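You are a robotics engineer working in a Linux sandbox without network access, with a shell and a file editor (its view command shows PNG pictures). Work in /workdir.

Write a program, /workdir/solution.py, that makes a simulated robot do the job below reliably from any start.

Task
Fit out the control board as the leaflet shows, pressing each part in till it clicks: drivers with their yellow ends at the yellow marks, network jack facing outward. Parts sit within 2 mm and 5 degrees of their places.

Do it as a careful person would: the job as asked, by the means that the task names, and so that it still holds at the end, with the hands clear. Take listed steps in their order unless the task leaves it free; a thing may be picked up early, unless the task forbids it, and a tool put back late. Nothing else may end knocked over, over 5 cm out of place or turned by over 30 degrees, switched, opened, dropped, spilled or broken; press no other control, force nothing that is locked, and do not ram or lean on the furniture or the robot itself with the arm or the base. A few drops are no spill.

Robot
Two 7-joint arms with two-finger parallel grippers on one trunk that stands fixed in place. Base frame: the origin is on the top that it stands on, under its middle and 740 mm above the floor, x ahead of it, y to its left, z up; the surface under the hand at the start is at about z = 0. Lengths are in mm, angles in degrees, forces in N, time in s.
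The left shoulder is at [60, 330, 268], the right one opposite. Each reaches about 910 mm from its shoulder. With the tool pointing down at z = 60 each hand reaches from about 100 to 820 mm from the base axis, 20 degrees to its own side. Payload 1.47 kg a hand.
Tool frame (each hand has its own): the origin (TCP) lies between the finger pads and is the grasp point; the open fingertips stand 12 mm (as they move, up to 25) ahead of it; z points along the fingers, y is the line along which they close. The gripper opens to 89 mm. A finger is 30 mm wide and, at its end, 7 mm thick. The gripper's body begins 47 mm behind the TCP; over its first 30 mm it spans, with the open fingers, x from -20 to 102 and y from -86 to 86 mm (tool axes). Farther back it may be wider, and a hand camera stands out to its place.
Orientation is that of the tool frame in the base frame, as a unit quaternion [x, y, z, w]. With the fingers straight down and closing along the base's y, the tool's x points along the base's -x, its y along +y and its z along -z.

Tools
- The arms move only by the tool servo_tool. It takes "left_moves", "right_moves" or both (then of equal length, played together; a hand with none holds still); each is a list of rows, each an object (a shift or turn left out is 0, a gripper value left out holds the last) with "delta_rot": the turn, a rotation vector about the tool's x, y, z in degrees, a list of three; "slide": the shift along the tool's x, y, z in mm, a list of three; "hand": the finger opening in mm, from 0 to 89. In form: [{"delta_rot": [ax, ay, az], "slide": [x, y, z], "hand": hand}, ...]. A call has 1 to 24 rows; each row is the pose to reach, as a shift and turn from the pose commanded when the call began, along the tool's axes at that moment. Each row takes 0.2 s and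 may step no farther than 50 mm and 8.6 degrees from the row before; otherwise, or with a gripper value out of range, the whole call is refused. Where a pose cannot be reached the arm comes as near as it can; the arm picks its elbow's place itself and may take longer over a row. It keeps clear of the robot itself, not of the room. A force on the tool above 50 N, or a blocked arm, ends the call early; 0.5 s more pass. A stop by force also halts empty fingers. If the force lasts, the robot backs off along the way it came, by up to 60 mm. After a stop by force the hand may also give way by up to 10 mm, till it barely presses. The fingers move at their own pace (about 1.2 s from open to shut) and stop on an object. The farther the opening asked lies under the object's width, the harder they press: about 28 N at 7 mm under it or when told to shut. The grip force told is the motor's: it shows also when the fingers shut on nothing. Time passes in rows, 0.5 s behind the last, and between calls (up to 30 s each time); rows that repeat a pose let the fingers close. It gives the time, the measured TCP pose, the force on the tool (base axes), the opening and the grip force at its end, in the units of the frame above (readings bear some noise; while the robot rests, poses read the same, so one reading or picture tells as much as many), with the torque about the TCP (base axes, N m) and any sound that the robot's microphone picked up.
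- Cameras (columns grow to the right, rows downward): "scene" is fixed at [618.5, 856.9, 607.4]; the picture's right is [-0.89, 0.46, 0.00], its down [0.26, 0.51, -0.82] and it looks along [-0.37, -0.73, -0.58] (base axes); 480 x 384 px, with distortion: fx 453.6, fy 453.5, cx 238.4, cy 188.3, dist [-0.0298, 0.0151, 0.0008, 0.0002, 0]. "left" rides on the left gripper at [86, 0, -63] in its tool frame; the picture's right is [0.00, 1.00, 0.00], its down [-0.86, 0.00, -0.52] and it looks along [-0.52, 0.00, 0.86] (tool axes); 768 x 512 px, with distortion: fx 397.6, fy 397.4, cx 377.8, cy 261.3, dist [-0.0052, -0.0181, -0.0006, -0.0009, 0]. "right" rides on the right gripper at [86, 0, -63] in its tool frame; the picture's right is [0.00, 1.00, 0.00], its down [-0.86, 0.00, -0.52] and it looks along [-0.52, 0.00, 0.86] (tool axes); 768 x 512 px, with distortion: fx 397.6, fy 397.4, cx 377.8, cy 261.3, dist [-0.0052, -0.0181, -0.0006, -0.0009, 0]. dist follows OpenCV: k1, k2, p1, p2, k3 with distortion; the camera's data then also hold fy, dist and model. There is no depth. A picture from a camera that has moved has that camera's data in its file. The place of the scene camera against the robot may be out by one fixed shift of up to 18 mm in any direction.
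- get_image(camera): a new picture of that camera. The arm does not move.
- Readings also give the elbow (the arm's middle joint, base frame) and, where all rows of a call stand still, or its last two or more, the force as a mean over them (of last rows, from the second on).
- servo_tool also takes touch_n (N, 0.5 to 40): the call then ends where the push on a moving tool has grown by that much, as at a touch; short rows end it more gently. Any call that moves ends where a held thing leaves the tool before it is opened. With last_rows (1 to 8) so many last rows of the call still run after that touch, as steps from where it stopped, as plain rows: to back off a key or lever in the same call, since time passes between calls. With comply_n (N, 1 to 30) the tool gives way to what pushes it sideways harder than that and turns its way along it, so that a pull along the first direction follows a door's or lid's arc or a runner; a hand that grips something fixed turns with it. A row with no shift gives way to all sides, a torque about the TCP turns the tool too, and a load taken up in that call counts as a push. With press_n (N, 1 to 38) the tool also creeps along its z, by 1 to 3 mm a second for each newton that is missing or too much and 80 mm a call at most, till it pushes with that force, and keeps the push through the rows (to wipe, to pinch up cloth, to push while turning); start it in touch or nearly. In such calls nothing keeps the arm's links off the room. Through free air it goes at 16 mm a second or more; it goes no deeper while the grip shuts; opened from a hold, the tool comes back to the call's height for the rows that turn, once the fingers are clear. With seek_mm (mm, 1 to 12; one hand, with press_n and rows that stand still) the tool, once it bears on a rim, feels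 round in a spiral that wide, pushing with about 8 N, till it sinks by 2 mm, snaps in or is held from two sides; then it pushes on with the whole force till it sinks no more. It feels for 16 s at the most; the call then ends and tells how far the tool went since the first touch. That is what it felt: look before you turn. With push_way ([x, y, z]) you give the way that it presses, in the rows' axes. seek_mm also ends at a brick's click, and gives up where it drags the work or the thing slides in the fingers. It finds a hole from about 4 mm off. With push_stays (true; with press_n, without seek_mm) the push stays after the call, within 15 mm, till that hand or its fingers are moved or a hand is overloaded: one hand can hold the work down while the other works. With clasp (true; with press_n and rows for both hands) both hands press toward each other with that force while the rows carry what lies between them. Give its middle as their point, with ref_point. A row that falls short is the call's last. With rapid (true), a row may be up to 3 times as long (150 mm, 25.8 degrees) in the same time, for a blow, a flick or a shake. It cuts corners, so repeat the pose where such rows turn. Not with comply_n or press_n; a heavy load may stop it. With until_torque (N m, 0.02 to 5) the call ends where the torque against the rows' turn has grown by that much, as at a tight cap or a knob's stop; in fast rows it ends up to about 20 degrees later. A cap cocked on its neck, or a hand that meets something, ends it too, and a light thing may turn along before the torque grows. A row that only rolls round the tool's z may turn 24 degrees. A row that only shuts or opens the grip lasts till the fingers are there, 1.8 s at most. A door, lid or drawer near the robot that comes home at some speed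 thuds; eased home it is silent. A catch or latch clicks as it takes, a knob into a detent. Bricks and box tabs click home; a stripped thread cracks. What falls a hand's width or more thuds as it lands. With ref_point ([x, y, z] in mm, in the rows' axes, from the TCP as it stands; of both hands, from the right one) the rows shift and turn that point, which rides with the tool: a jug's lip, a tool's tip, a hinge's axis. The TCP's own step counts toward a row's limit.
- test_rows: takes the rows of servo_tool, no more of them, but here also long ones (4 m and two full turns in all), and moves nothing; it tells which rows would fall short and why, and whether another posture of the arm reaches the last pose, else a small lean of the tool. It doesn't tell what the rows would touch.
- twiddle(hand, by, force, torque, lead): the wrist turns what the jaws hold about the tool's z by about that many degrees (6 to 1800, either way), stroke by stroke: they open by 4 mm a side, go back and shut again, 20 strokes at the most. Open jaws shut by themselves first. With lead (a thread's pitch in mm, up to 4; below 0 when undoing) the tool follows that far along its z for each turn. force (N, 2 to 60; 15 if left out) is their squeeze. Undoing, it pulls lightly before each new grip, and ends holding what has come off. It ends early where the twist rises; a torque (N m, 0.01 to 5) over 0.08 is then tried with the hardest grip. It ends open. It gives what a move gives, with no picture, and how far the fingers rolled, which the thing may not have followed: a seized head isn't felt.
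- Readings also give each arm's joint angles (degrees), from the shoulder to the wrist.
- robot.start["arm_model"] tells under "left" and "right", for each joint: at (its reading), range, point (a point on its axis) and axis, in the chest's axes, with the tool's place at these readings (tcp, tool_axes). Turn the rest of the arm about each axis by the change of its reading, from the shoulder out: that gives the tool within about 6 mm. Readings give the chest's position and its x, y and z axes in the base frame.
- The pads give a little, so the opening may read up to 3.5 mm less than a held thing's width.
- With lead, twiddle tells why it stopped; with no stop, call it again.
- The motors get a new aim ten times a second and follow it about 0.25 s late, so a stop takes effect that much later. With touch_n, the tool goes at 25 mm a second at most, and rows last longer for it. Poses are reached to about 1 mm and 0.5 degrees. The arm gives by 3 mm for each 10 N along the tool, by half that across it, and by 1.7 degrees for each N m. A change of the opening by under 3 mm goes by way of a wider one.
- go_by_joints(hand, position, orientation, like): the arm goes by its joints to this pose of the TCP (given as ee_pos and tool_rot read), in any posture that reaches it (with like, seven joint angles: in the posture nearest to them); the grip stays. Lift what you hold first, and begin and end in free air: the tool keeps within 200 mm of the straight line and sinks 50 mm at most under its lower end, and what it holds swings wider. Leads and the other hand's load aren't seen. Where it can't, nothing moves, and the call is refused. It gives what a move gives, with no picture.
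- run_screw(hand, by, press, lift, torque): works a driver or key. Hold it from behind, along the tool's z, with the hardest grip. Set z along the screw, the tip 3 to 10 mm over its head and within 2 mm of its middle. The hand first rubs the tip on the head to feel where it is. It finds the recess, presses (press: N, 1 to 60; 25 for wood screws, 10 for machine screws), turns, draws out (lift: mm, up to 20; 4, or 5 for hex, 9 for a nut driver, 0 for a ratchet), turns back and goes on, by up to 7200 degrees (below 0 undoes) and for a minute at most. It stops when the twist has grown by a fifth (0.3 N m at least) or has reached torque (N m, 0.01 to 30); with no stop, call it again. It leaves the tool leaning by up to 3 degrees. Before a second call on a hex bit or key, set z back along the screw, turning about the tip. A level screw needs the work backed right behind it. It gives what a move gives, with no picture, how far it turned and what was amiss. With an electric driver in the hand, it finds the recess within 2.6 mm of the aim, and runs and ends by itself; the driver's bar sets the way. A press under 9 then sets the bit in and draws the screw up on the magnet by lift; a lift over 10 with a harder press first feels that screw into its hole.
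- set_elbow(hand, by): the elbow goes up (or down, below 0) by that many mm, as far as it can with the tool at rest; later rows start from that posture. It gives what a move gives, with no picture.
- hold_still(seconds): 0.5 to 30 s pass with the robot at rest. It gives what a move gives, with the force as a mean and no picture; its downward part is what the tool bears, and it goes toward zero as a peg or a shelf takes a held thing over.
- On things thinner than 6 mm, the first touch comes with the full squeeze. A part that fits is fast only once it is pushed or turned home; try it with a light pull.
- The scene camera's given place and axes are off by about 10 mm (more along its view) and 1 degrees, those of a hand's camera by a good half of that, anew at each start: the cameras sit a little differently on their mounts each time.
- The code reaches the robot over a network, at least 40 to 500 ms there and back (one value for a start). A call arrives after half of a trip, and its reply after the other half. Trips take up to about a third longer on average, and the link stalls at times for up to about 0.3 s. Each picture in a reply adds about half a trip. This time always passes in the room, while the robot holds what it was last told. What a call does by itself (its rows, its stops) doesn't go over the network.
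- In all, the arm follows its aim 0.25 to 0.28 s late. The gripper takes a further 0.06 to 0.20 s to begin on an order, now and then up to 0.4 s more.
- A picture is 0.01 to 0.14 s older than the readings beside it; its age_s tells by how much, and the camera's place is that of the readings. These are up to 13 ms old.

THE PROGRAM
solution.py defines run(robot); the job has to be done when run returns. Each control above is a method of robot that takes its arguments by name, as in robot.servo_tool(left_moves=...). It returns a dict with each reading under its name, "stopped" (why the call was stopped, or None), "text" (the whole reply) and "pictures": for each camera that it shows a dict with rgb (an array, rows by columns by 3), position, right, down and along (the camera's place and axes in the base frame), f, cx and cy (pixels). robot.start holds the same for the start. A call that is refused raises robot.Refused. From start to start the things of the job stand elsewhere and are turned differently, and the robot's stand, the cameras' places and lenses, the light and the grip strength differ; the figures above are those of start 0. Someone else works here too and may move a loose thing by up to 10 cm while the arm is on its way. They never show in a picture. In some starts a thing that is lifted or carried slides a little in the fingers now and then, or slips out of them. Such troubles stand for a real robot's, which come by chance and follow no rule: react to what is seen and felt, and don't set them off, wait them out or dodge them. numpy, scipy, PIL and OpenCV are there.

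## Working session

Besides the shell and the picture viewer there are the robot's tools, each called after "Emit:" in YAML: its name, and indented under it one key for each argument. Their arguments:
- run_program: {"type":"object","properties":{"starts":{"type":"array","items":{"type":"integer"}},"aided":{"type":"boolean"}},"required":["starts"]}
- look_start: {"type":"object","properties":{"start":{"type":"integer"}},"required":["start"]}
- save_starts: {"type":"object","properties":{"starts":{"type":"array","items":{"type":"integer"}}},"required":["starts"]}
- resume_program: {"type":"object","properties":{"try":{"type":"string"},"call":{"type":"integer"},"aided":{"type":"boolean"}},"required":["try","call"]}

Start 0 reads:
time: 0.0
left_ee_pos: [421.1, 483.1, 274.1]
left_tool_rot: [0.0, 1.0, 0.0, 0.0]
left_ft_force: [-0.2, 0.2, 0.1]
left_wrist_torque: [0.01, 0.02, 0.02]
left_grip_width: 88.9
left_grasp_force: 0.1
left_joint angles: [-29.0, -16.5, 5.4, 126.2, 1.6, 70.2, 155.6]
left_elbow: [32.8, 311.9, 563.8]
right_ee_pos: [457.2, 70.4, 264.5]
right_tool_rot: [0.0, 1.0, 0.001, 0.0]
right_ft_force: [1.0, -0.5, 0.0]
right_wrist_torque: [0.0, -0.01, -0.02]
right_grip_width: 88.9
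right_grasp_force: 0.1
right_joint angles: [32.2, 17.9, 15.6, 88.8, -4.9, 74.0, -131.5]
right_elbow: [165.9, -244.7, 530.4]
chest position: [-0.0, 0.0, 268.0]
chest axes: [[1.0, 0.0, 0.0], [0.0, 1.0, 0.0], [0.0, 0.0, 1.0]]
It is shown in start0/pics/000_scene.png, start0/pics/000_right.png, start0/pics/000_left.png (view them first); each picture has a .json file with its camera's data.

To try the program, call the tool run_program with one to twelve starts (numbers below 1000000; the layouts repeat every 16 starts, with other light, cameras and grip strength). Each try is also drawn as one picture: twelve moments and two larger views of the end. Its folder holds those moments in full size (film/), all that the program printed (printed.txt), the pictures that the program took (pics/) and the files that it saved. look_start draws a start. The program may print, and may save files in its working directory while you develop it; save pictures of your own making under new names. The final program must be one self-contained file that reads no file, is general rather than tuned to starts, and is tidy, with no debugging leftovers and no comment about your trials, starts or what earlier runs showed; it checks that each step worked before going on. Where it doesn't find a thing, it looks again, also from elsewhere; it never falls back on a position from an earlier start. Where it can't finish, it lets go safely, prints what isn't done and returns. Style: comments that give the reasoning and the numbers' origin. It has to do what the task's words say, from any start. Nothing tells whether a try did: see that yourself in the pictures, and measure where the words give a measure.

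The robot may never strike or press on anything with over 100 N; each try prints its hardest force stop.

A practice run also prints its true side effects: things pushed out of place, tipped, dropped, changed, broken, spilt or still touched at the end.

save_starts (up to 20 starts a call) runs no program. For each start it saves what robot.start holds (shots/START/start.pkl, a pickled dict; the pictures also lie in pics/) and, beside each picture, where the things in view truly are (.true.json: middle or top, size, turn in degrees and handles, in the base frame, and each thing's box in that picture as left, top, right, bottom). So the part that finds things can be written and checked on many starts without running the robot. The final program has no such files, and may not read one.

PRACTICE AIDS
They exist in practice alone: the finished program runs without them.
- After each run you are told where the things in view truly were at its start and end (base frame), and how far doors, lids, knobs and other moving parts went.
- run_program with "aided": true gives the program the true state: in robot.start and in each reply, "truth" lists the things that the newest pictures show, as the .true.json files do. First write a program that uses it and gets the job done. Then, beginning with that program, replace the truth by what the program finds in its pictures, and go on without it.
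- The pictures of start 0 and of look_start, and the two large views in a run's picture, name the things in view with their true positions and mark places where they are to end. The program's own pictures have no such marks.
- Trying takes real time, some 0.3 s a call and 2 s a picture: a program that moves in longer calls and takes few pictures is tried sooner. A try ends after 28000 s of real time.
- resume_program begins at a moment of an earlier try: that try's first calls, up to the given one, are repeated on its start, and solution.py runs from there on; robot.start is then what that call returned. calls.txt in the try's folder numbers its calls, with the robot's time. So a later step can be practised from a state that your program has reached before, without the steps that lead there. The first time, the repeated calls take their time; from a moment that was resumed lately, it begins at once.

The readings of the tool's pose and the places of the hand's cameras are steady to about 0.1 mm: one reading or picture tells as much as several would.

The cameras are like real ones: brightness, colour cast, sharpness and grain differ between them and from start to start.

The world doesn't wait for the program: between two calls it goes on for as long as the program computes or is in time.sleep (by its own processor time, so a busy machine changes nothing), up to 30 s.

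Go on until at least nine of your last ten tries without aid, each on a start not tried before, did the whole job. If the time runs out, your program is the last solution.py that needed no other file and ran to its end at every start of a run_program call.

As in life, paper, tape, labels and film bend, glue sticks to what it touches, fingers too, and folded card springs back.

```bash
cd /workdir; ls -laR . | head -50; nproc; free -g; python3 -V; pip list 2>/dev/null
```

```text
.:
total 16
drwxr-xr-x  4 agent agent 4096 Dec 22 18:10 .
drwxr-xr-x 22 root  root  4096 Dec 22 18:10 ..
drwxr-xr-x  2 agent agent 4096 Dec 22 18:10 pics
drwxr-xr-x  3 agent agent 4096 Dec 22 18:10 start0

./pics:
total 8
drwxr-xr-x 2 agent agent 4096 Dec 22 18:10 .
drwxr-xr-x 4 agent agent 4096 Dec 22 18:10 ..

./start0:
total 12
drwxr-xr-x 3 agent agent 4096 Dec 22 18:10 .
drwxr-xr-x 4 agent agent 4096 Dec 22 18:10 ..
drwxr-xr-x 2 agent agent 4096 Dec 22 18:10 pics

./start0/pics:
total 1292
drwxr-xr-x 2 agent agent   4096 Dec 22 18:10 .
drwxr-xr-x 3 agent agent   4096 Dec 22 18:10 ..
-rw-r--r-- 1 agent agent    265 Jan  1  1970 000_left.json
-rw-r--r-- 1 agent agent 460499 Jan  1  1970 000_left.png
-rw-r--r-- 1 agent agent    271 Jan  1  1970 000_right.json
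-rw-r--r-- 1 agent agent 580211 Jan  1  1970 000_right.png
-rw-r--r-- 1 agent agent    273 Jan  1  1970 000_scene.json
-rw-r--r-- 1 agent agent 257859 Jan  1  1970 000_scene.png
2
               total        used        free      shared  buff/cache   available
Mem:               3           0           3           0           0           3
Swap:              0           0           0
Python 3.13.15
```

View /workdir/start0/pics/000_scene.png

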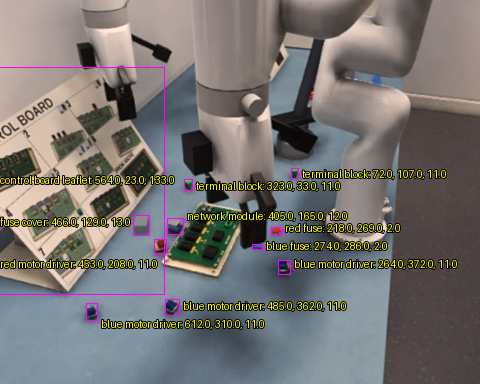

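View /workdir/start0/pics/000_right.png

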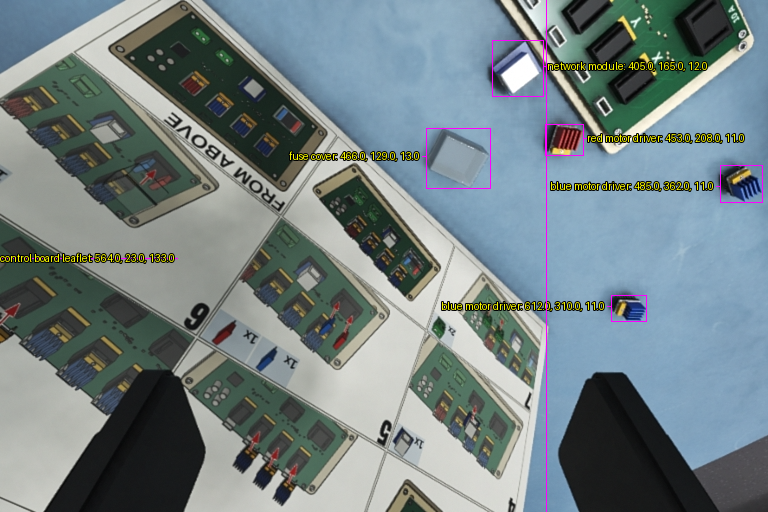

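View /workdir/start0/pics/000_left.png

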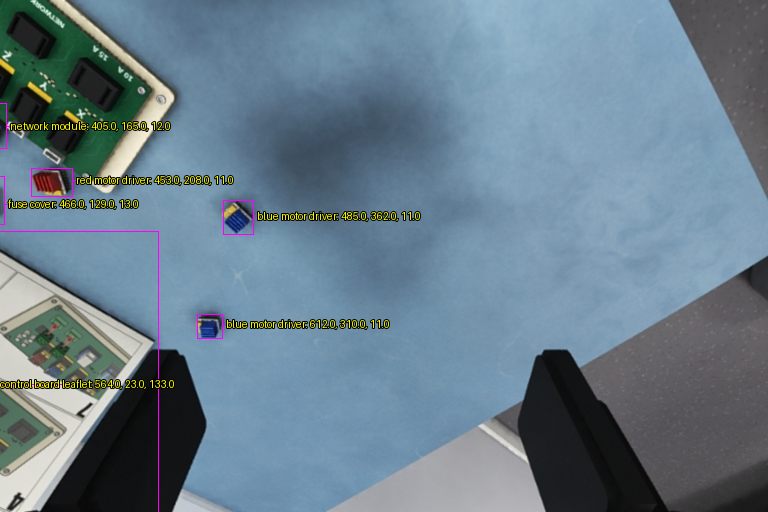

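Emit:
save_starts:
  starts: [0,1,2,3,4,5,6,7,8,9,10,11,12,13,14,15]

```text
shots/0: start.pkl, pics/000_scene.true.json, pics/000_right.true.json, pics/000_left.true.json
shots/1: start.pkl, pics/000_scene.true.json, pics/000_right.true.json, pics/000_left.true.json
shots/2: start.pkl, pics/000_scene.true.json, pics/000_right.true.json, pics/000_left.true.json
shots/3: start.pkl, pics/000_scene.true.json, pics/000_right.true.json, pics/000_left.true.json
shots/4: start.pkl, pics/000_scene.true.json, pics/000_right.true.json, pics/000_left.true.json
shots/5: start.pkl, pics/000_scene.true.json, pics/000_right.true.json, pics/000_left.true.json
shots/6: start.pkl, pics/000_scene.true.json, pics/000_right.true.json, pics/000_left.true.json
shots/7: start.pkl, pics/000_scene.true.json, pics/000_right.true.json, pics/000_left.true.json
shots/8: start.pkl, pics/000_scene.true.json, pics/000_right.true.json, pics/000_left.true.json
shots/9: start.pkl, pics/000_scene.true.json, pics/000_right.true.json, pics/000_left.true.json
shots/10: start.pkl, pics/000_scene.true.json, pics/000_right.true.json, pics/000_left.true.json
shots/11: start.pkl, pics/000_scene.true.json, pics/000_right.true.json, pics/000_left.true.json
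shots/12: start.pkl, pics/000_scene.true.json, pics/000_right.true.json, pics/000_left.true.json
shots/13: start.pkl, pics/000_scene.true.json, pics/000_right.true.json, pics/000_left.true.json
shots/14: start.pkl, pics/000_scene.true.json, pics/000_right.true.json, pics/000_left.true.json
shots/15: start.pkl, pics/000_scene.true.json, pics/000_right.true.json, pics/000_left.true.json
```

```bash
cd /workdir; cat start0/pics/*.json; python3 -c "
import numpy, scipy, cv2, PIL; print(numpy.__version__, scipy.__version__, cv2.__version__, PIL.__version__)"; python3 -c "import matplotlib" ; which gcc g++
```

```text
{"position": [334.7, 483.2, 336.5], "right": [-0.0001, 1.0, 0.0], "down": [0.8554, 0.0, 0.518], "along": [0.518, 0.0001, -0.8554], "f": 397.6, "cx": 377.8, "cy": 261.3, "fy": 397.4, "dist": [-0.0052, -0.0181, -0.0006, -0.0009, 0], "model": "radial", "age_s": 0.107}{"position": [371.2, 70.2, 328.8], "right": [0.0003, 1.0, 0.0007], "down": [0.8555, -0.0006, 0.5178], "along": [0.5178, 0.0004, -0.8555], "f": 397.6, "cx": 377.8, "cy": 261.3, "fy": 397.4, "dist": [-0.0052, -0.0181, -0.0006, -0.0009, 0], "model": "radial", "age_s": 0.12}{"position": [618.5, 856.9, 607.4], "right": [-0.8891, 0.4578, 0.0], "down": [0.2644, 0.5134, -0.8164], "along": [-0.3737, -0.7258, -0.5775], "f": 453.6, "cx": 238.4, "cy": 188.3, "fy": 453.5, "dist": [-0.0298, 0.0151, 0.0008, 0.0002, 0], "model": "radial", "age_s": 0.122}2.3.5 1.16.1 4.12.0 12.3.0Traceback (most recent call last):
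  File "<string>", line 1, in <module>
    import matplotlib
ModuleNotFoundError: No module named 'matplotlib'
which: no gcc in (/usr/local/sbin:/usr/local/bin:/usr/sbin:/usr/bin:/sbin:/bin)
which: no g++ in (/usr/local/sbin:/usr/local/bin:/usr/sbin:/usr/bin:/sbin:/bin)
```

```bash
cd /workdir; ls -R shots/0; cat shots/0/pics/000_scene.true.json; python3 -c "
import pickle
d=pickle.load(open('shots/0/start.pkl','rb'))
for k,v in d.items():
    if k=='pictures':
        for c,p in v.items(): print(c,{a:(b if a!='rgb' else b.shape) for a,b in p.items()})
    else: print(k,':',v)
"
```

```text
shots/0:
pics
start.pkl

shots/0/pics:
000_left.json
000_left.png
000_left.true.json
000_right.json
000_right.png
000_right.true.json
000_scene.json
000_scene.png
000_scene.true.json
{"time_s": 0.0, "things": [{"name": "blue motor driver", "centre": [485.0, 362.0, 11.0], "size": [15.0, 20.0, 22.0], "yaw": -51.0, "tilt": 0, "foot_top_z": [0.0, 22.0], "box": [165, 299, 179, 315]}, {"name": "blue motor driver", "centre": [264.0, 372.0, 11.0], "size": [15.0, 20.0, 22.0], "yaw": -111.0, "tilt": 0, "foot_top_z": [0.0, 22.0], "box": [278, 260, 290, 274]}, {"name": "blue motor driver", "centre": [612.0, 310.0, 11.0], "size": [15.0, 20.0, 22.0], "yaw": -2.0, "tilt": 0, "foot_top_z": [0.0, 22.0], "box": [86, 303, 97, 320]}, {"name": "red motor driver", "centre": [453.0, 208.0, 11.0], "size": [15.0, 20.0, 22.0], "yaw": 85.0, "tilt": 0, "foot_top_z": [0.0, 22.0], "box": [154, 239, 166, 253]}, {"name": "network module", "centre": [405.0, 165.0, 12.0], "size": [24.0, 26.0, 24.0], "yaw": 40.0, "tilt": 0, "foot_top_z": [0.0, 24.0], "box": [167, 218, 183, 234]}, {"name": "red fuse", "centre": [218.0, 269.0, 2.0], "size": [5.0, 19.0, 19.0], "yaw": -104.0, "tilt": 88, "foot_top_z": [-1.0, 5.0], "box":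 [271, 227, 281, 235]}, {"name": "blue fuse", "centre": [274.0, 286.0, 2.0], "size": [5.0, 19.0, 19.0], "yaw": 57.0, "tilt": 88, "foot_top_z": [-1.0, 5.0], "box": [252, 244, 262, 249]}, {"name": "fuse cover", "centre": [466.0, 129.0, 13.0], "size": [36.0, 28.0, 26.0], "yaw": 66.0, "tilt": 0, "foot_top_z": [0.0, 26.0], "box": [133, 215, 149, 235]}, {"name": "terminal block", "centre": [72.0, 107.0, 11.0], "size": [16.0, 13.0, 22.0], "yaw": -111.0, "tilt": 0, "foot_top_z": [0.0, 22.0], "box": [291, 168, 298, 178]}, {"name": "terminal block", "centre": [323.0, 33.0, 11.0], "size": [16.0, 13.0, 22.0], "yaw": 110.0, "tilt": 0, "foot_top_z": [0.0, 22.0], "box": [184, 179, 192, 190]}, {"name": "control board leaflet", "centre": [564.0, 23.0, 133.0], "size": [420.0, 193.0, 265.0], "yaw": -134.0, "tilt": 0, "foot_top_z": [0.0, 265.0], "box": [-7, 67, 164, 294]}]}stopped : None
text : time: 0.0
left_ee_pos: [421.1, 483.1, 274.1]
left_tool_rot: [0.0, 1.0, 0.0, 0.0]
left_ft_force: [-0.2, 0.2, 0.1]
left_wrist_torque: [0.01, 0.02, 0.02]
left_grip_width: 88.9
left_grasp_force: 0.1
left_joint angles: [-29.0, -16.5, 5.4, 126.2, 1.6, 70.2, 155.6]
left_elbow: [32.8, 311.9, 563.8]
right_ee_pos: [457.2, 70.4, 264.5]
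right_tool_rot: [0.0, 1.0, 0.001, 0.0]
right_ft_force: [1.0, -0.5, 0.0]
right_wrist_torque: [0.0, -0.01, -0.02]
right_grip_width: 88.9
right_grasp_force: 0.1
right_joint angles: [32.2, 17.9, 15.6, 88.8, -4.9, 74.0, -131.5]
right_elbow: [165.9, -244.7, 530.4]
chest position: [-0.0, 0.0, 268.0]
chest axes: [[1.0, 0.0, 0.0], [0.0, 1.0, 0.0], [0.0, 0.0, 1.0]]
time : 0.0
left_ee_pos : [421.1, 483.1, 274.1]
left_tool_rot : [0.0, 1.0, 0.0, 0.0]
left_ft_force : [-0.2, 0.2, 0.1]
left_wrist_torque : [0.01, 0.02, 0.02]
left_grip_width : 88.9
left_grasp_force : 0.1
left_joint angles : [-29.0, -16.5, 5.4, 126.2, 1.6, 70.2, 155.6]
left_elbow : [32.8, 311.9, 563.8]
right_ee_pos : [457.2, 70.4, 264.5]
right_tool_rot : [0.0, 1.0, 0.001, 0.0]
right_ft_force : [1.0, -0.5, 0.0]
right_wrist_torque : [0.0, -0.01, -0.02]
right_grip_width : 88.9
right_grasp_force : 0.1
right_joint angles : [32.2, 17.9, 15.6, 88.8, -4.9, 74.0, -131.5]
right_elbow : [165.9, -244.7, 530.4]
chest position : [-0.0, 0.0, 268.0]
chest axes : [[1.0, 0.0, 0.0], [0.0, 1.0, 0.0], [0.0, 0.0, 1.0]]
scene {'position': array([618.5, 856.9, 607.4]), 'right': array([-0.8891,  0.4578,  0.    ]), 'down': array([ 0.2644,  0.5134, -0.8164]), 'along': array([-0.3737, -0.7258, -0.5775]), 'f': 453.6, 'cx': 238.4, 'cy': 188.3, 'fy': 453.5, 'dist': array([-0.0298,  0.0151,  0.0008,  0.0002,  0.    ]), 'model': 'radial', 'age_s': 0.122, 'rgb': (384, 480, 3)}
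right {'position': array([371.2,  70.2, 328.8]), 'right': array([3.e-04, 1.e+00, 7.e-04]), 'down': array([ 8.555e-01, -6.000e-04,  5.178e-01]), 'along': array([ 5.178e-01,  4.000e-04, -8.555e-01]), 'f': 397.6, 'cx': 377.8, 'cy': 261.3, 'fy': 397.4, 'dist': array([-0.0052, -0.0181, -0.0006, -0.0009,  0.    ]), 'model': 'radial', 'age_s': 0.12, 'rgb': (512, 768, 3)}
left {'position': array([334.7, 483.2, 336.5]), 'right': array([-1.e-04,  1.e+00,  0.e+00]), 'down': array([0.8554, 0.    , 0.518 ]), 'along': array([ 5.180e-01,  1.000e-04, -8.554e-01]), 'f': 397.6, 'cx': 377.8, 'cy': 261.3, 'fy': 397.4, 'dist': array([-0.0052, -0.0181, -0.0006, -0.0009,  0.    ]), 'model': 'radial', 'age_s': 0.107, 'rgb': (512, 768, 3)}
arm_model : {'left': {'at': [-29.01, -16.48, 5.38, 126.18, 1.62, 70.23, 155.61], 'range': [[-175.0, 175.0], [-116.0, 118.0], [-175.0, 175.0], [-3.0, 181.0], [-175.0, 175.0], [-95.0, 178.0], [-175.0, 175.0]], 'point': [[60.0, 330.0, 0.0], [60.0, 330.0, 0.0], [-12.7, 289.7, 281.0], [33.6, 309.7, 295.8], [351.9, 451.7, 252.9], [351.9, 451.7, 252.9], [421.1, 483.0, 155.9]], 'axis': [[0.0, 0.0, -1.0], [-0.485, 0.8745, 0.0], [0.248, 0.1375, -0.9589], [-0.4042, 0.9143, 0.0266], [-0.8571, -0.3887, 0.3381], [-0.413, 0.9107, 0.0], [-0.0001, 0.0, 1.0]], 'slides': [False, False, False, False, False, False, False], 'tcp': [421.1, 483.1, 6.1], 'tool_axes': [[-1.0, 0.0, -0.0001], [0.0, 1.0, 0.0], [0.0001, 0.0, -1.0]]}, 'right': {'at': [32.19, 17.87, 15.63, 88.78, -4.87, 74.0, -131.52], 'range': [[-175.0, 175.0], [-116.0, 118.0], [-175.0, 175.0], [-3.0, 181.0], [-175.0, 175.0], [-95.0, 178.0], [-175.0, 175.0]], 'point': [[60.0, -330.0, 0.0], [60.0, -330.0, 0.0], [136.1, -282.1, 278.9], [169.3, -244.5, 263.4], [406.7, 13.5, 243.4], [406.7, 13.5, 243.4], [457.0, 70.4, 146.4]],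 'axis': [[0.0, 0.0, 1.0], [-0.5327, 0.8463, 0.0], [0.2596, 0.1635, 0.9518], [-0.7301, 0.6783, 0.0827], [0.6375, 0.7197, -0.2751], [-0.7484, 0.6633, 0.001], [-0.0005, 0.001, -1.0]], 'slides': [False, False, False, False, False, False, False], 'tcp': [457.0, 70.6, -3.4], 'tool_axes': [[-1.0, 0.0005, 0.0005], [0.0005, 1.0, 0.001], [-0.0005, 0.001, -1.0]]}}
```

```bash
cd /workdir; mkdir -p v; cat > mont.py <<'E'
import sys,cv2,numpy as np
def mont(files,out,cols,scale=1.0):
    ims=[cv2.imread(f) if isinstance(f,str) else f for f in files]
    ims=[cv2.resize(i,None,fx=scale,fy=scale,interpolation=cv2.INTER_AREA if scale<1 else cv2.INTER_CUBIC) for i in ims]
    h=max(i.shape[0] for i in ims);w=max(i.shape[1] for i in ims)
    rows=(len(ims)+cols-1)//cols
    M=np.zeros((rows*h,cols*w,3),np.uint8)
    for k,i in enumerate(ims):
        r,c=divmod(k,cols);M[r*h:r*h+i.shape[0],c*w:c*w+i.shape[1]]=i
    cv2.imwrite(out,M)
if __name__=='__main__':
    mont(sys.argv[4:],sys.argv[1],int(sys.argv[2]),float(sys.argv[3]))
E
python3 mont.py v/scenes.png 4 1 $(for i in $(seq 0 15); do echo shots/$i/pics/000_scene.png; done)
```

```text
(no output)
```

View /workdir/v/scenes.png

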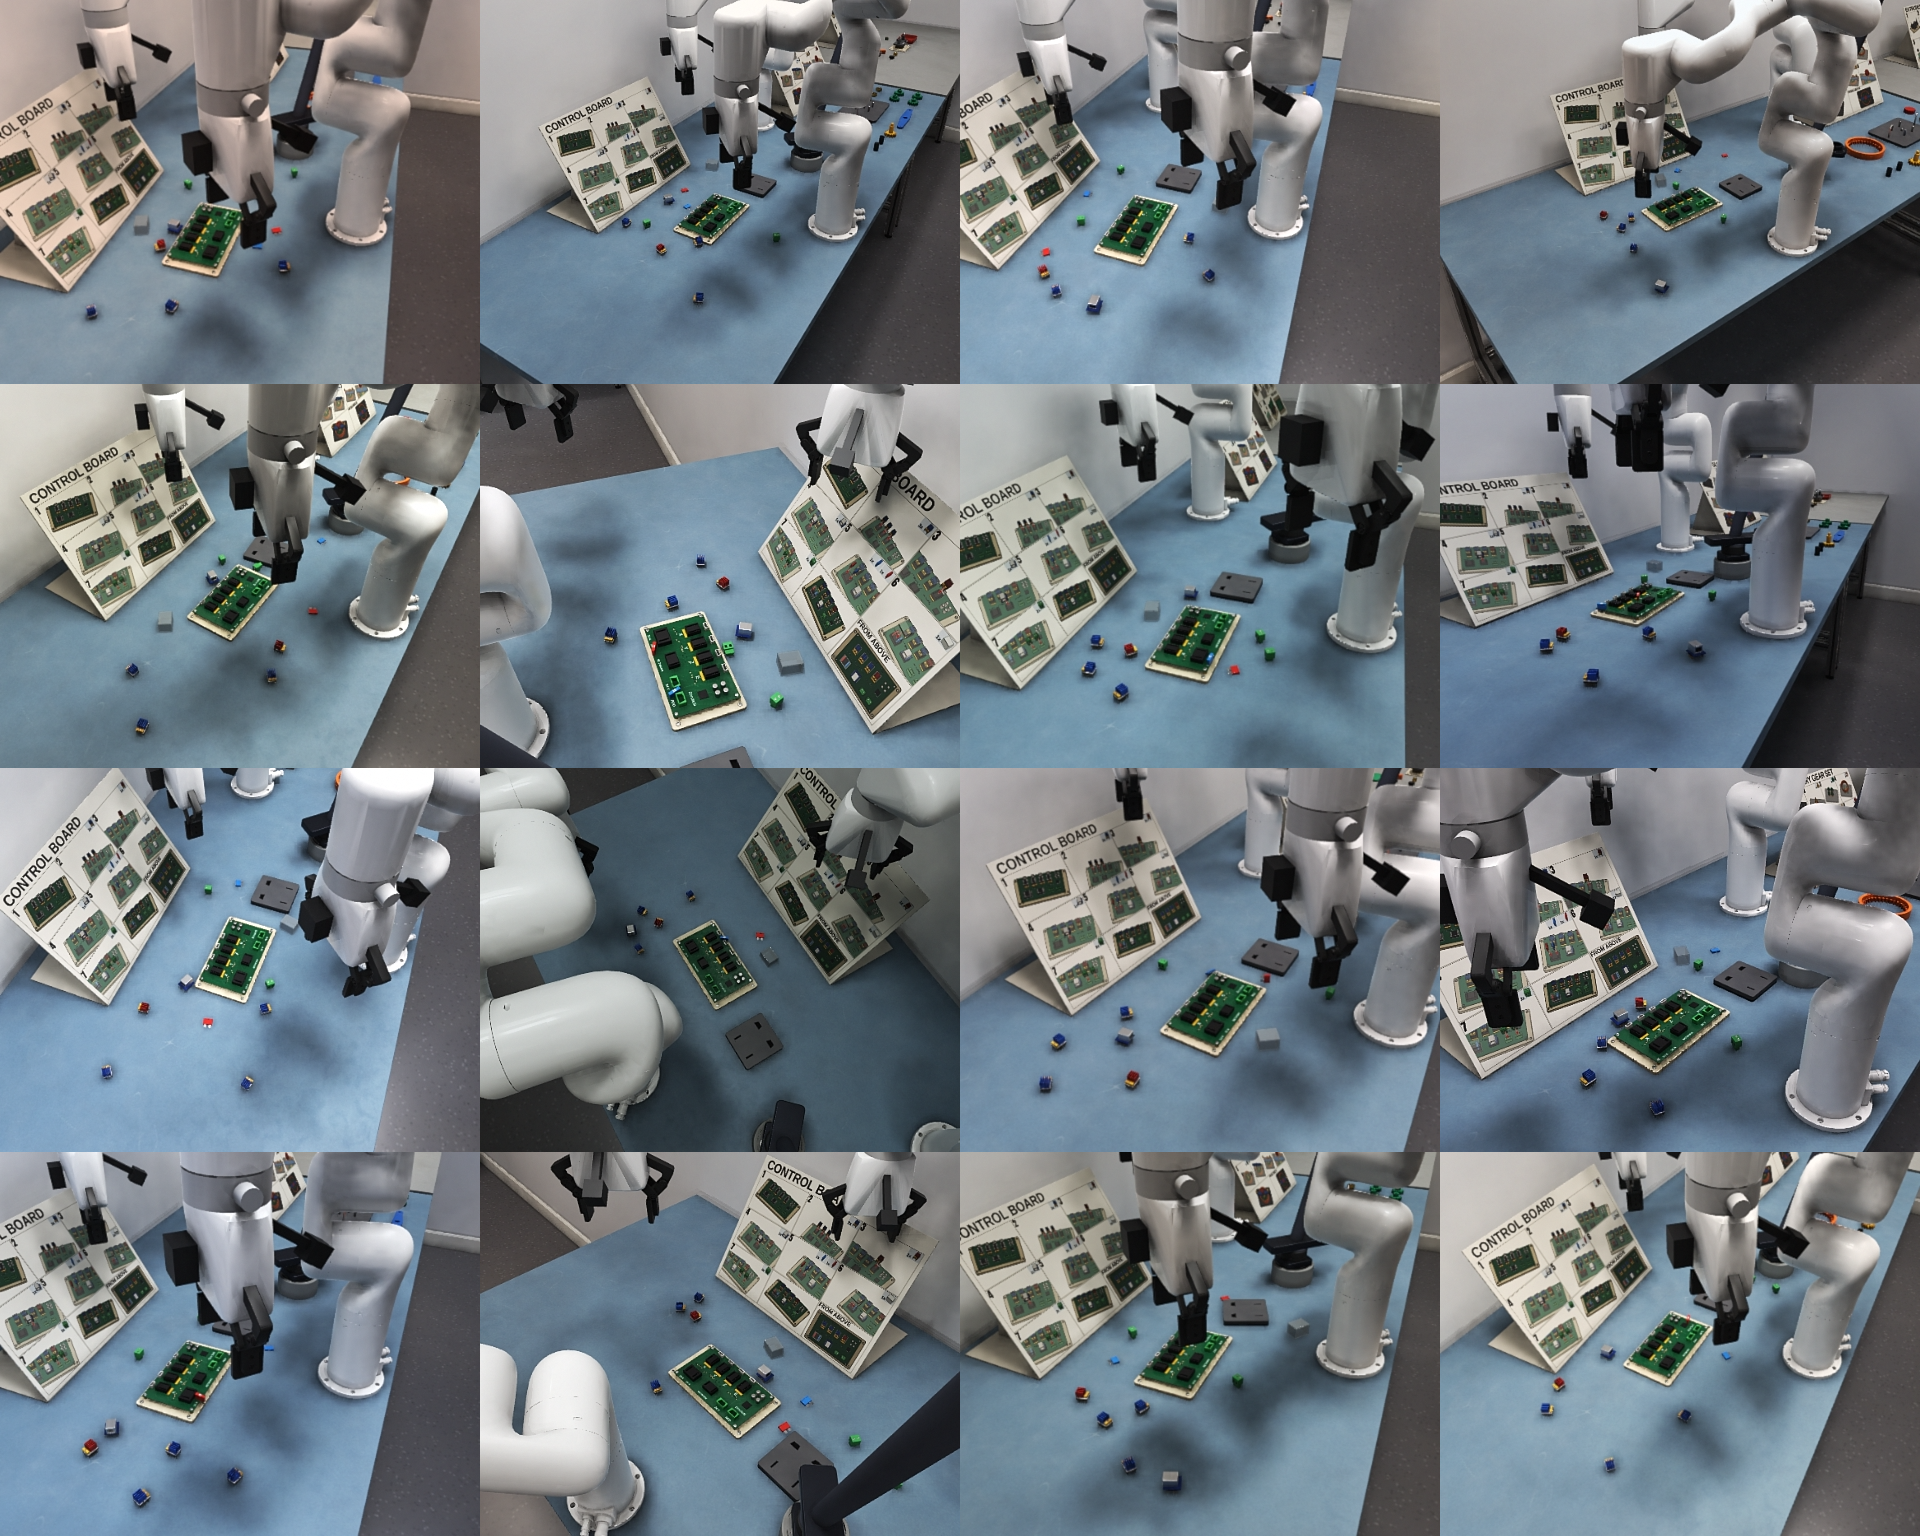

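```bash
cd /workdir; python3 -c "
import json,pickle
for s in range(16):
    T={}
    for c in ['scene','left','right']:
        for t in json.load(open(f'shots/{s}/pics/000_{c}.true.json'))['things']:
            T[(t['name'],tuple(t['centre']))]=t
    d=pickle.load(open(f'shots/{s}/start.pkl','rb'))
    print('---',s,d['left_ee_pos'],d['right_ee_pos'],d['arm_model']['left']['point'][0],d['chest position'])
    for k in sorted(T):
        t=T[k];print('  ',t['name'],t['centre'],t['yaw'],t['tilt'],t['foot_top_z'], t['size'] if s==0 or t['name'] not in ('blue motor driver','red motor driver','network module','red fuse','blue fuse','fuse cover','terminal block','control board leaflet') else '')
"
```

```text
--- 0 [421.1, 483.1, 274.1] [457.2, 70.4, 264.5] [60.0, 330.0, 0.0] [-0.0, 0.0, 268.0]
   blue fuse [274.0, 286.0, 2.0] 57.0 88 [-1.0, 5.0] [5.0, 19.0, 19.0]
   blue motor driver [264.0, 372.0, 11.0] -111.0 0 [0.0, 22.0] [15.0, 20.0, 22.0]
   blue motor driver [485.0, 362.0, 11.0] -51.0 0 [0.0, 22.0] [15.0, 20.0, 22.0]
   blue motor driver [612.0, 310.0, 11.0] -2.0 0 [0.0, 22.0] [15.0, 20.0, 22.0]
   control board leaflet [564.0, 23.0, 133.0] -134.0 0 [0.0, 265.0] [420.0, 193.0, 265.0]
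   fuse cover [466.0, 129.0, 13.0] 66.0 0 [0.0, 26.0] [36.0, 28.0, 26.0]
   network module [405.0, 165.0, 12.0] 40.0 0 [0.0, 24.0] [24.0, 26.0, 24.0]
   red fuse [218.0, 269.0, 2.0] -104.0 88 [-1.0, 5.0] [5.0, 19.0, 19.0]
   red motor driver [453.0, 208.0, 11.0] 85.0 0 [0.0, 22.0] [15.0, 20.0, 22.0]
   terminal block [72.0, 107.0, 11.0] -111.0 0 [0.0, 22.0] [16.0, 13.0, 22.0]
   terminal block [323.0, 33.0, 11.0] 110.0 0 [0.0, 22.0] [16.0, 13.0, 22.0]
--- 1 [378.6, 517.2, 322.3] [388.3, 50.5, 320.2] [60.0, 330.0, 0.0] [-0.1, -0.1, 267.7]
   blue fuse [407.0, 151.0, 2.0] -60.0 88 [-1.0, 5.0] 
   blue motor driver [414.0, 321.0, 11.0] 98.0 0 [0.0, 22.0] 
   blue motor driver [452.0, 512.0, 11.0] 69.0 0 [0.0, 22.0] 
   blue motor driver [578.0, 197.0, 11.0] -42.0 0 [0.0, 22.0] 
   control board leaflet [572.0, 1.0, 133.0] -135.0 0 [0.0, 265.0] 
   fuse cover [293.0, -48.0, 13.0] -28.0 0 [0.0, 26.0] 
   fuse rack [194.0, 88.0, 7.0] -135.0 0 [0.0, 13.0] [92.0, 96.0, 13.0]
   network module [454.0, 113.0, 12.0] 101.0 0 [0.0, 24.0] 
   red fuse [402.0, 60.0, 2.0] 98.0 88 [-1.0, 5.0] 
   red motor driver [506.0, 330.0, 11.0] -149.0 0 [0.0, 22.0] 
   terminal block [221.0, 350.0, 11.0] -6.0 0 [0.0, 22.0] 
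   terminal block [528.0, 217.0, 11.0] -162.0 0 [0.0, 22.0] 
--- 2 [351.4, 536.0, 352.8] [456.6, 75.9, 257.6] [60.0, 330.0, 0.0] [-0.1, -0.0, 267.8]
   blue fuse [423.0, 48.0, 2.0] -30.0 88 [-1.0, 5.0] 
   blue motor driver [269.0, 306.0, 11.0] 53.0 0 [0.0, 22.0] 
   blue motor driver [279.0, 417.0, 11.0] 14.0 0 [0.0, 22.0] 
   blue motor driver [558.0, 325.0, 11.0] -3.0 0 [0.0, 22.0] 
   control board leaflet [572.0, 1.0, 133.0] -135.0 0 [0.0, 265.0] 
   fuse cover [154.0, 239.0, 13.0] -47.0 0 [0.0, 26.0] 
   fuse rack [194.0, 88.0, 7.0] -135.0 0 [0.0, 13.0] [92.0, 96.0, 13.0]
   network module [502.0, 390.0, 12.0] -35.0 0 [0.0, 24.0] 
   red fuse [559.0, 206.0, 2.0] 173.0 88 [-1.0, 5.0] 
   red motor driver [571.0, 269.0, 11.0] -169.0 0 [0.0, 22.0] 
   terminal block [321.0, -4.0, 11.0] -155.0 0 [0.0, 22.0] 
   terminal block [465.0, 151.0, 11.0] -20.0 0 [0.0, 22.0] 
--- 3 [396.7, 510.1, 269.9] [462.8, 11.0, 274.3] [60.0, 330.0, 0.0] [-0.1, -0.1, 268.1]
   blue fuse [390.0, 11.0, 2.0] -12.0 88 [-1.0, 5.0] 
   blue motor driver [454.0, 416.0, 11.0] -4.0 0 [0.0, 22.0] 
   blue motor driver [485.0, 290.0, 11.0] -162.0 0 [0.0, 22.0] 
   blue motor driver [502.0, 340.0, 11.0] 78.0 0 [0.0, 22.0] 
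   control board leaflet [561.0, -27.0, 133.0] -135.0 0 [0.0, 265.0] 
   fuse cover [434.0, 92.0, 13.0] -67.0 0 [0.0, 26.0] 
   fuse rack [194.0, 88.0, 7.0] -135.0 0 [0.0, 13.0] [92.0, 96.0, 13.0]
   network module [366.0, 547.0, 12.0] 71.0 0 [0.0, 24.0] 
   red fuse [246.0, -103.0, 2.0] -67.0 88 [-1.0, 5.0] 
   red motor driver [561.0, 287.0, 11.0] -13.0 0 [0.0, 22.0] 
   terminal block [238.0, 268.0, 11.0] -99.0 0 [0.0, 22.0] 
   terminal block [385.0, 117.0, 11.0] -35.0 0 [0.0, 22.0] 
--- 4 [352.3, 460.8, 350.3] [455.0, 83.5, 281.7] [60.0, 330.0, 0.0] [-0.0, -0.1, 267.8]
   blue fuse [90.0, 60.0, 2.0] -64.0 88 [-1.0, 5.0] 
   blue motor driver [327.0, 434.0, 11.0] 174.0 0 [0.0, 22.0] 
   blue motor driver [572.0, 487.0, 11.0] 150.0 0 [0.0, 22.0] 
   blue motor driver [584.0, 366.0, 11.0] 38.0 0 [0.0, 22.0] 
   control board leaflet [559.0, 6.0, 133.0] -134.0 0 [0.0, 265.0] 
   fuse cover [510.0, 259.0, 13.0] 81.0 0 [0.0, 26.0] 
   fuse rack [240.0, 76.0, 7.0] -128.0 0 [0.0, 13.0] [92.0, 96.0, 13.0]
   network module [392.0, 147.0, 12.0] 16.0 0 [0.0, 24.0] 
   red fuse [192.0, 283.0, 2.0] 74.0 88 [-1.0, 5.0] 
   red motor driver [293.0, 371.0, 11.0] -127.0 0 [0.0, 22.0] 
   terminal block [278.0, 128.0, 8.0] 46.0 90 [0.0, 16.0] 
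   terminal block [359.0, 90.0, 11.0] 104.0 0 [0.0, 22.0] 
--- 5 [421.2, 482.9, 279.5] [507.4, -1.5, 260.9] [60.0, 330.0, 0.0] [-0.0, 0.1, 268.0]
   blue fuse [218.0, 141.0, 18.0] -117.0 0 [8.0, 27.0] 
   blue motor driver [275.0, 293.0, 11.0] -78.0 0 [0.0, 22.0] 
   blue motor driver [384.0, 237.0, 11.0] -131.0 0 [0.0, 22.0] 
   blue motor driver [509.0, 241.0, 11.0] 113.0 0 [0.0, 22.0] 
   control board leaflet [506.0, -64.0, 133.0] -135.0 0 [0.0, 265.0] 
   fuse cover [351.0, 5.0, 13.0] -55.0 0 [0.0, 26.0] 
   network module [381.0, 97.0, 12.0] 16.0 0 [0.0, 24.0] 
   red fuse [277.0, 209.0, 18.0] -68.0 3 [8.0, 28.0] 
   red motor driver [470.0, 176.0, 11.0] 158.0 0 [0.0, 22.0] 
   terminal block [276.0, 0.0, 11.0] 154.0 0 [0.0, 22.0] 
   terminal block [337.0, 105.0, 7.0] -51.0 90 [0.0, 13.0] 
--- 6 [350.8, 536.0, 350.6] [388.1, 53.2, 293.2] [60.0, 330.0, 0.0] [-0.1, -0.2, 268.0]
   blue fuse [363.0, 298.0, 18.0] -47.0 0 [8.0, 27.0] 
   blue motor driver [521.0, 153.0, 11.0] -120.0 0 [0.0, 22.0] 
   blue motor driver [522.0, 299.0, 11.0] 112.0 0 [0.0, 22.0] 
   blue motor driver [554.0, 221.0, 11.0] 51.0 0 [0.0, 22.0] 
   control board leaflet [583.0, -2.0, 133.0] -136.0 0 [0.0, 265.0] 
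   fuse cover [396.0, 104.0, 13.0] -118.0 0 [0.0, 26.0] 
   fuse rack [194.0, 88.0, 7.0] -135.0 0 [0.0, 13.0] [92.0, 96.0, 13.0]
   network module [297.0, 73.0, 12.0] 51.0 0 [0.0, 24.0] 
   red fuse [331.0, 320.0, 2.0] 163.0 88 [-1.0, 5.0] 
   red motor driver [474.0, 204.0, 11.0] -90.0 0 [0.0, 22.0] 
   terminal block [246.0, 270.0, 11.0] 84.0 0 [0.0, 22.0] 
   terminal block [259.0, 322.0, 11.0] -16.0 0 [0.0, 22.0] 
--- 7 [359.8, 530.1, 327.5] [389.6, 39.8, 283.5] [60.0, 330.0, 0.0] [0.1, 0.0, 268.2]
   blue fuse [370.0, 181.0, 18.0] -114.0 0 [8.0, 27.0] 
   blue motor driver [304.0, 319.0, 11.0] -146.0 0 [0.0, 22.0] 
   blue motor driver [420.0, 440.0, 11.0] 69.0 0 [0.0, 22.0] 
   blue motor driver [482.0, 314.0, 11.0] -100.0 0 [0.0, 22.0] 
   control board leaflet [520.0, -37.0, 133.0] -138.0 0 [0.0, 265.0] 
   fuse cover [188.0, -103.0, 13.0] 129.0 0 [0.0, 26.0] 
   fuse rack [124.0, 18.0, 7.0] -135.0 0 [0.0, 13.0] [92.0, 96.0, 13.0]
   network module [245.0, 405.0, 12.0] 13.0 0 [0.0, 24.0] 
   red fuse [287.0, 147.0, 18.0] -17.0 0 [8.0, 27.0] 
   red motor driver [452.0, 275.0, 11.0] -129.0 0 [0.0, 22.0] 
   terminal block [122.0, 166.0, 11.0] -135.0 0 [0.0, 22.0] 
   terminal block [241.0, 1.0, 11.0] -5.0 0 [0.0, 22.0] 
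--- 8 [332.9, 492.0, 352.7] [386.9, 61.2, 282.6] [60.0, 330.0, 0.0] [-0.1, 0.0, 268.0]
   blue fuse [257.0, 17.0, 2.0] -27.0 88 [-1.0, 5.0] 
   blue motor driver [354.0, 363.0, 11.0] -99.0 0 [0.0, 22.0] 
   blue motor driver [453.0, 488.0, 11.0] -58.0 0 [0.0, 22.0] 
   blue motor driver [683.0, 360.0, 11.0] -7.0 0 [0.0, 22.0] 
   control board leaflet [565.0, 4.0, 133.0] -134.0 0 [0.0, 265.0] 
   fuse cover [209.0, 190.0, 13.0] -59.0 0 [0.0, 26.0] 
   fuse rack [194.0, 88.0, 7.0] -135.0 0 [0.0, 13.0] [92.0, 96.0, 13.0]
   network module [479.0, 239.0, 12.0] -66.0 0 [0.0, 24.0] 
   red fuse [472.0, 340.0, 2.0] -120.0 88 [-1.0, 5.0] 
   red motor driver [579.0, 259.0, 11.0] 51.0 0 [0.0, 22.0] 
   terminal block [321.0, 315.0, 11.0] 177.0 0 [0.0, 22.0] 
   terminal block [338.0, 14.0, 11.0] -31.0 0 [0.0, 22.0] 
--- 9 [376.5, 526.1, 260.9] [462.6, 9.9, 329.5] [60.0, 330.0, 0.0] [-0.1, 0.0, 268.0]
   blue fuse [415.0, 210.0, 18.0] -172.0 0 [8.0, 27.0] 
   blue motor driver [341.0, 401.0, 11.0] -39.0 0 [0.0, 22.0] 
   blue motor driver [442.0, 426.0, 11.0] -10.0 0 [0.0, 22.0] 
   blue motor driver [514.0, 322.0, 11.0] -42.0 0 [0.0, 22.0] 
   control board leaflet [585.0, 21.0, 133.0] -136.0 0 [0.0, 265.0] 
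   fuse cover [398.0, 96.0, 13.0] 48.0 0 [0.0, 26.0] 
   fuse rack [194.0, 88.0, 7.0] -135.0 0 [0.0, 13.0] [92.0, 96.0, 13.0]
   network module [385.0, 436.0, 12.0] -63.0 0 [0.0, 24.0] 
   red fuse [451.0, 129.0, 2.0] 9.0 88 [-1.0, 5.0] 
   red motor driver [422.0, 377.0, 11.0] 86.0 0 [0.0, 22.0] 
--- 10 [323.2, 456.9, 291.2] [461.5, 34.9, 340.7] [60.0, 330.0, 0.0] [0.1, 0.0, 268.1]
   blue fuse [331.0, 108.0, 8.0] 118.0 129 [0.0, 16.0] 
   blue motor driver [515.0, 193.0, 11.0] -87.0 0 [0.0, 22.0] 
   blue motor driver [638.0, 237.0, 11.0] 128.0 0 [0.0, 22.0] 
   blue motor driver [660.0, 323.0, 11.0] -11.0 0 [0.0, 22.0] 
   control board leaflet [516.0, -42.0, 133.0] -139.0 0 [0.0, 265.0] 
   fuse cover [293.0, 323.0, 13.0] 172.0 0 [0.0, 26.0] 
   fuse rack [194.0, 88.0, 7.0] -135.0 0 [0.0, 13.0] [92.0, 96.0, 13.0]
   network module [527.0, 252.0, 12.0] -127.0 0 [0.0, 24.0] 
   red fuse [234.0, 159.0, 9.0] -105.0 88 [0.0, 19.0] 
   red motor driver [529.0, 351.0, 11.0] 139.0 0 [0.0, 22.0] 
   terminal block [133.0, 237.0, 11.0] 43.0 0 [0.0, 22.0] 
   terminal block [422.0, 66.0, 11.0] 134.0 0 [0.0, 22.0] 
--- 11 [456.1, 404.6, 283.6] [385.7, -67.6, 332.1] [60.0, 330.0, 0.0] [0.1, -0.1, 267.8]
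   blue fuse [168.0, -113.0, 2.0] 107.0 88 [-1.0, 5.0] 
   blue motor driver [315.0, 334.0, 11.0] 19.0 0 [0.0, 22.0] 
   blue motor driver [402.0, 186.0, 11.0] 3.0 0 [0.0, 22.0] 
   blue motor driver [419.0, 269.0, 11.0] 132.0 0 [0.0, 22.0] 
   control board leaflet [510.0, 31.0, 133.0] -134.0 0 [0.0, 265.0] 
   fuse cover [244.0, -79.0, 13.0] -82.0 0 [0.0, 26.0] 
   fuse rack [124.0, 18.0, 7.0] -135.0 0 [0.0, 13.0] [92.0, 96.0, 13.0]
   network module [373.0, 123.0, 12.0] -55.0 0 [0.0, 24.0] 
   red motor driver [334.0, 85.0, 11.0] -89.0 0 [0.0, 22.0] 
   terminal block [176.0, 207.0, 11.0] 106.0 0 [0.0, 22.0] 
   terminal block [212.0, -38.0, 11.0] -134.0 0 [0.0, 22.0] 
--- 12 [385.7, 511.7, 317.4] [461.8, 26.9, 255.4] [60.0, 330.0, 0.0] [-0.1, 0.3, 268.1]
   blue fuse [169.0, 189.0, 2.0] 70.0 88 [-1.0, 5.0] 
   blue motor driver [359.0, 466.0, 11.0] -64.0 0 [0.0, 22.0] 
   blue motor driver [433.0, 381.0, 11.0] 40.0 0 [0.0, 22.0] 
   blue motor driver [501.0, 449.0, 11.0] -64.0 0 [0.0, 22.0] 
   control board leaflet [539.0, -35.0, 133.0] -133.0 0 [0.0, 265.0] 
   fuse rack [194.0, 88.0, 7.0] -135.0 0 [0.0, 13.0] [92.0, 96.0, 13.0]
   network module [516.0, 296.0, 12.0] 167.0 0 [0.0, 24.0] 
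   red fuse [356.0, 294.0, 18.0] -143.0 0 [8.0, 27.0] 
   red motor driver [557.0, 328.0, 11.0] 120.0 0 [0.0, 22.0] 
   terminal block [429.0, 121.0, 11.0] 45.0 0 [0.0, 22.0] 
--- 13 [344.0, 309.5, 352.8] [452.7, -94.2, 257.5] [60.0, 330.0, 0.0] [-0.0, 0.0, 268.0]
   blue fuse [260.0, -13.0, 2.0] 42.0 88 [-1.0, 5.0] 
   blue motor driver [273.0, 277.0, 11.0] -57.0 0 [0.0, 22.0] 
   blue motor driver [498.0, 254.0, 11.0] 1.0 0 [0.0, 22.0] 
   blue motor driver [534.0, 215.0, 11.0] 63.0 0 [0.0, 22.0] 
   control board leaflet [536.0, -31.0, 133.0] -136.0 0 [0.0, 265.0] 
   fuse cover [387.0, 49.0, 13.0] -154.0 0 [0.0, 26.0] 
   fuse rack [124.0, 18.0, 7.0] -135.0 0 [0.0, 13.0] [92.0, 96.0, 13.0]
   network module [317.0, 67.0, 12.0] 135.0 0 [0.0, 24.0] 
   red fuse [200.0, 31.0, 2.0] 36.0 88 [-1.0, 5.0] 
   red motor driver [472.0, 217.0, 11.0] 36.0 0 [0.0, 22.0] 
   terminal block [99.0, -147.0, 11.0] -10.0 0 [0.0, 22.0] 
   terminal block [173.0, -88.0, 11.0] 101.0 0 [0.0, 22.0] 
--- 14 [441.7, 464.1, 268.1] [384.7, 72.7, 344.8] [60.0, 330.0, 0.0] [-0.1, 0.0, 268.1]
   blue fuse [484.0, 168.0, 2.0] -174.0 88 [-1.0, 5.0] 
   blue motor driver [470.0, 325.0, 11.0] -66.0 0 [0.0, 22.0] 
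   blue motor driver [522.0, 440.0, 11.0] 9.0 0 [0.0, 22.0] 
   blue motor driver [535.0, 334.0, 11.0] -147.0 0 [0.0, 22.0] 
   control board leaflet [537.0, -40.0, 133.0] -137.0 0 [0.0, 265.0] 
   fuse cover [108.0, 217.0, 13.0] 9.0 0 [0.0, 26.0] 
   fuse rack [176.0, 108.0, 7.0] -112.0 0 [0.0, 13.0] [92.0, 96.0, 13.0]
   network module [472.0, 494.0, 12.0] 68.0 0 [0.0, 24.0] 
   red fuse [191.0, 32.0, 2.0] 85.0 88 [-1.0, 5.0] 
   red motor driver [558.0, 256.0, 11.0] -121.0 0 [0.0, 22.0] 
   terminal block [293.0, 324.0, 11.0] 107.0 0 [0.0, 22.0] 
   terminal block [428.0, 101.0, 11.0] 102.0 0 [0.0, 22.0] 
--- 15 [364.8, 494.7, 349.8] [389.5, 43.1, 287.9] [60.0, 330.0, 0.0] [-0.2, 0.1, 268.1]
   blue fuse [238.0, 277.0, 2.0] 13.0 88 [-1.0, 5.0] 
   blue motor driver [374.0, 414.0, 11.0] 38.0 0 [0.0, 22.0] 
   blue motor driver [529.0, 479.0, 11.0] 3.0 0 [0.0, 22.0] 
   blue motor driver [629.0, 331.0, 11.0] -104.0 0 [0.0, 22.0] 
   control board leaflet [539.0, 15.0, 133.0] -132.0 0 [0.0, 265.0] 
   fuse rack [194.0, 88.0, 7.0] -135.0 0 [0.0, 13.0] [92.0, 96.0, 13.0]
   network module [491.0, 210.0, 12.0] 48.0 0 [0.0, 24.0] 
   red fuse [295.0, 162.0, 18.0] -28.0 0 [8.0, 27.0] 
   red motor driver [603.0, 274.0, 11.0] 123.0 0 [0.0, 22.0] 
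   terminal block [44.0, 98.0, 11.0] -83.0 0 [0.0, 22.0] 
```

Emit:
look_start:
  start: 5

```text
time: 0.0
left_ee_pos: [421.2, 482.9, 279.5]
left_tool_rot: [0.0, 1.0, 0.0, 0.0]
left_ft_force: [0.0, -0.1, 0.0]
left_wrist_torque: [-0.02, 0.0, 0.0]
left_grip_width: 88.7
left_grasp_force: 0.1
left_joint angles: [-45.0, -17.6, 19.5, 125.3, 6.1, 71.5, 151.7]
left_elbow: [44.6, 290.2, 559.6]
right_ee_pos: [507.4, -1.5, 260.9]
right_tool_rot: [0.0, 1.0, 0.0, 0.0]
right_ft_force: [-0.3, 0.0, -0.4]
right_wrist_torque: [0.03, -0.01, -0.02]
right_grip_width: 88.7
right_grasp_force: 0.0
right_joint angles: [17.0, 16.6, 22.6, 91.8, -6.6, 72.9, -139.3]
right_elbow: [176.8, -272.1, 534.0]
chest position: [-0.0, 0.1, 268.0]
chest axes: [[1.0, 0.0, 0.0], [0.0, 1.0, 0.0], [0.0, 0.0, 1.0]]
pictures: runs/002_start5/pics/000_scene.png, runs/002_start5/pics/000_right.png, runs/002_start5/pics/000_left.png
```

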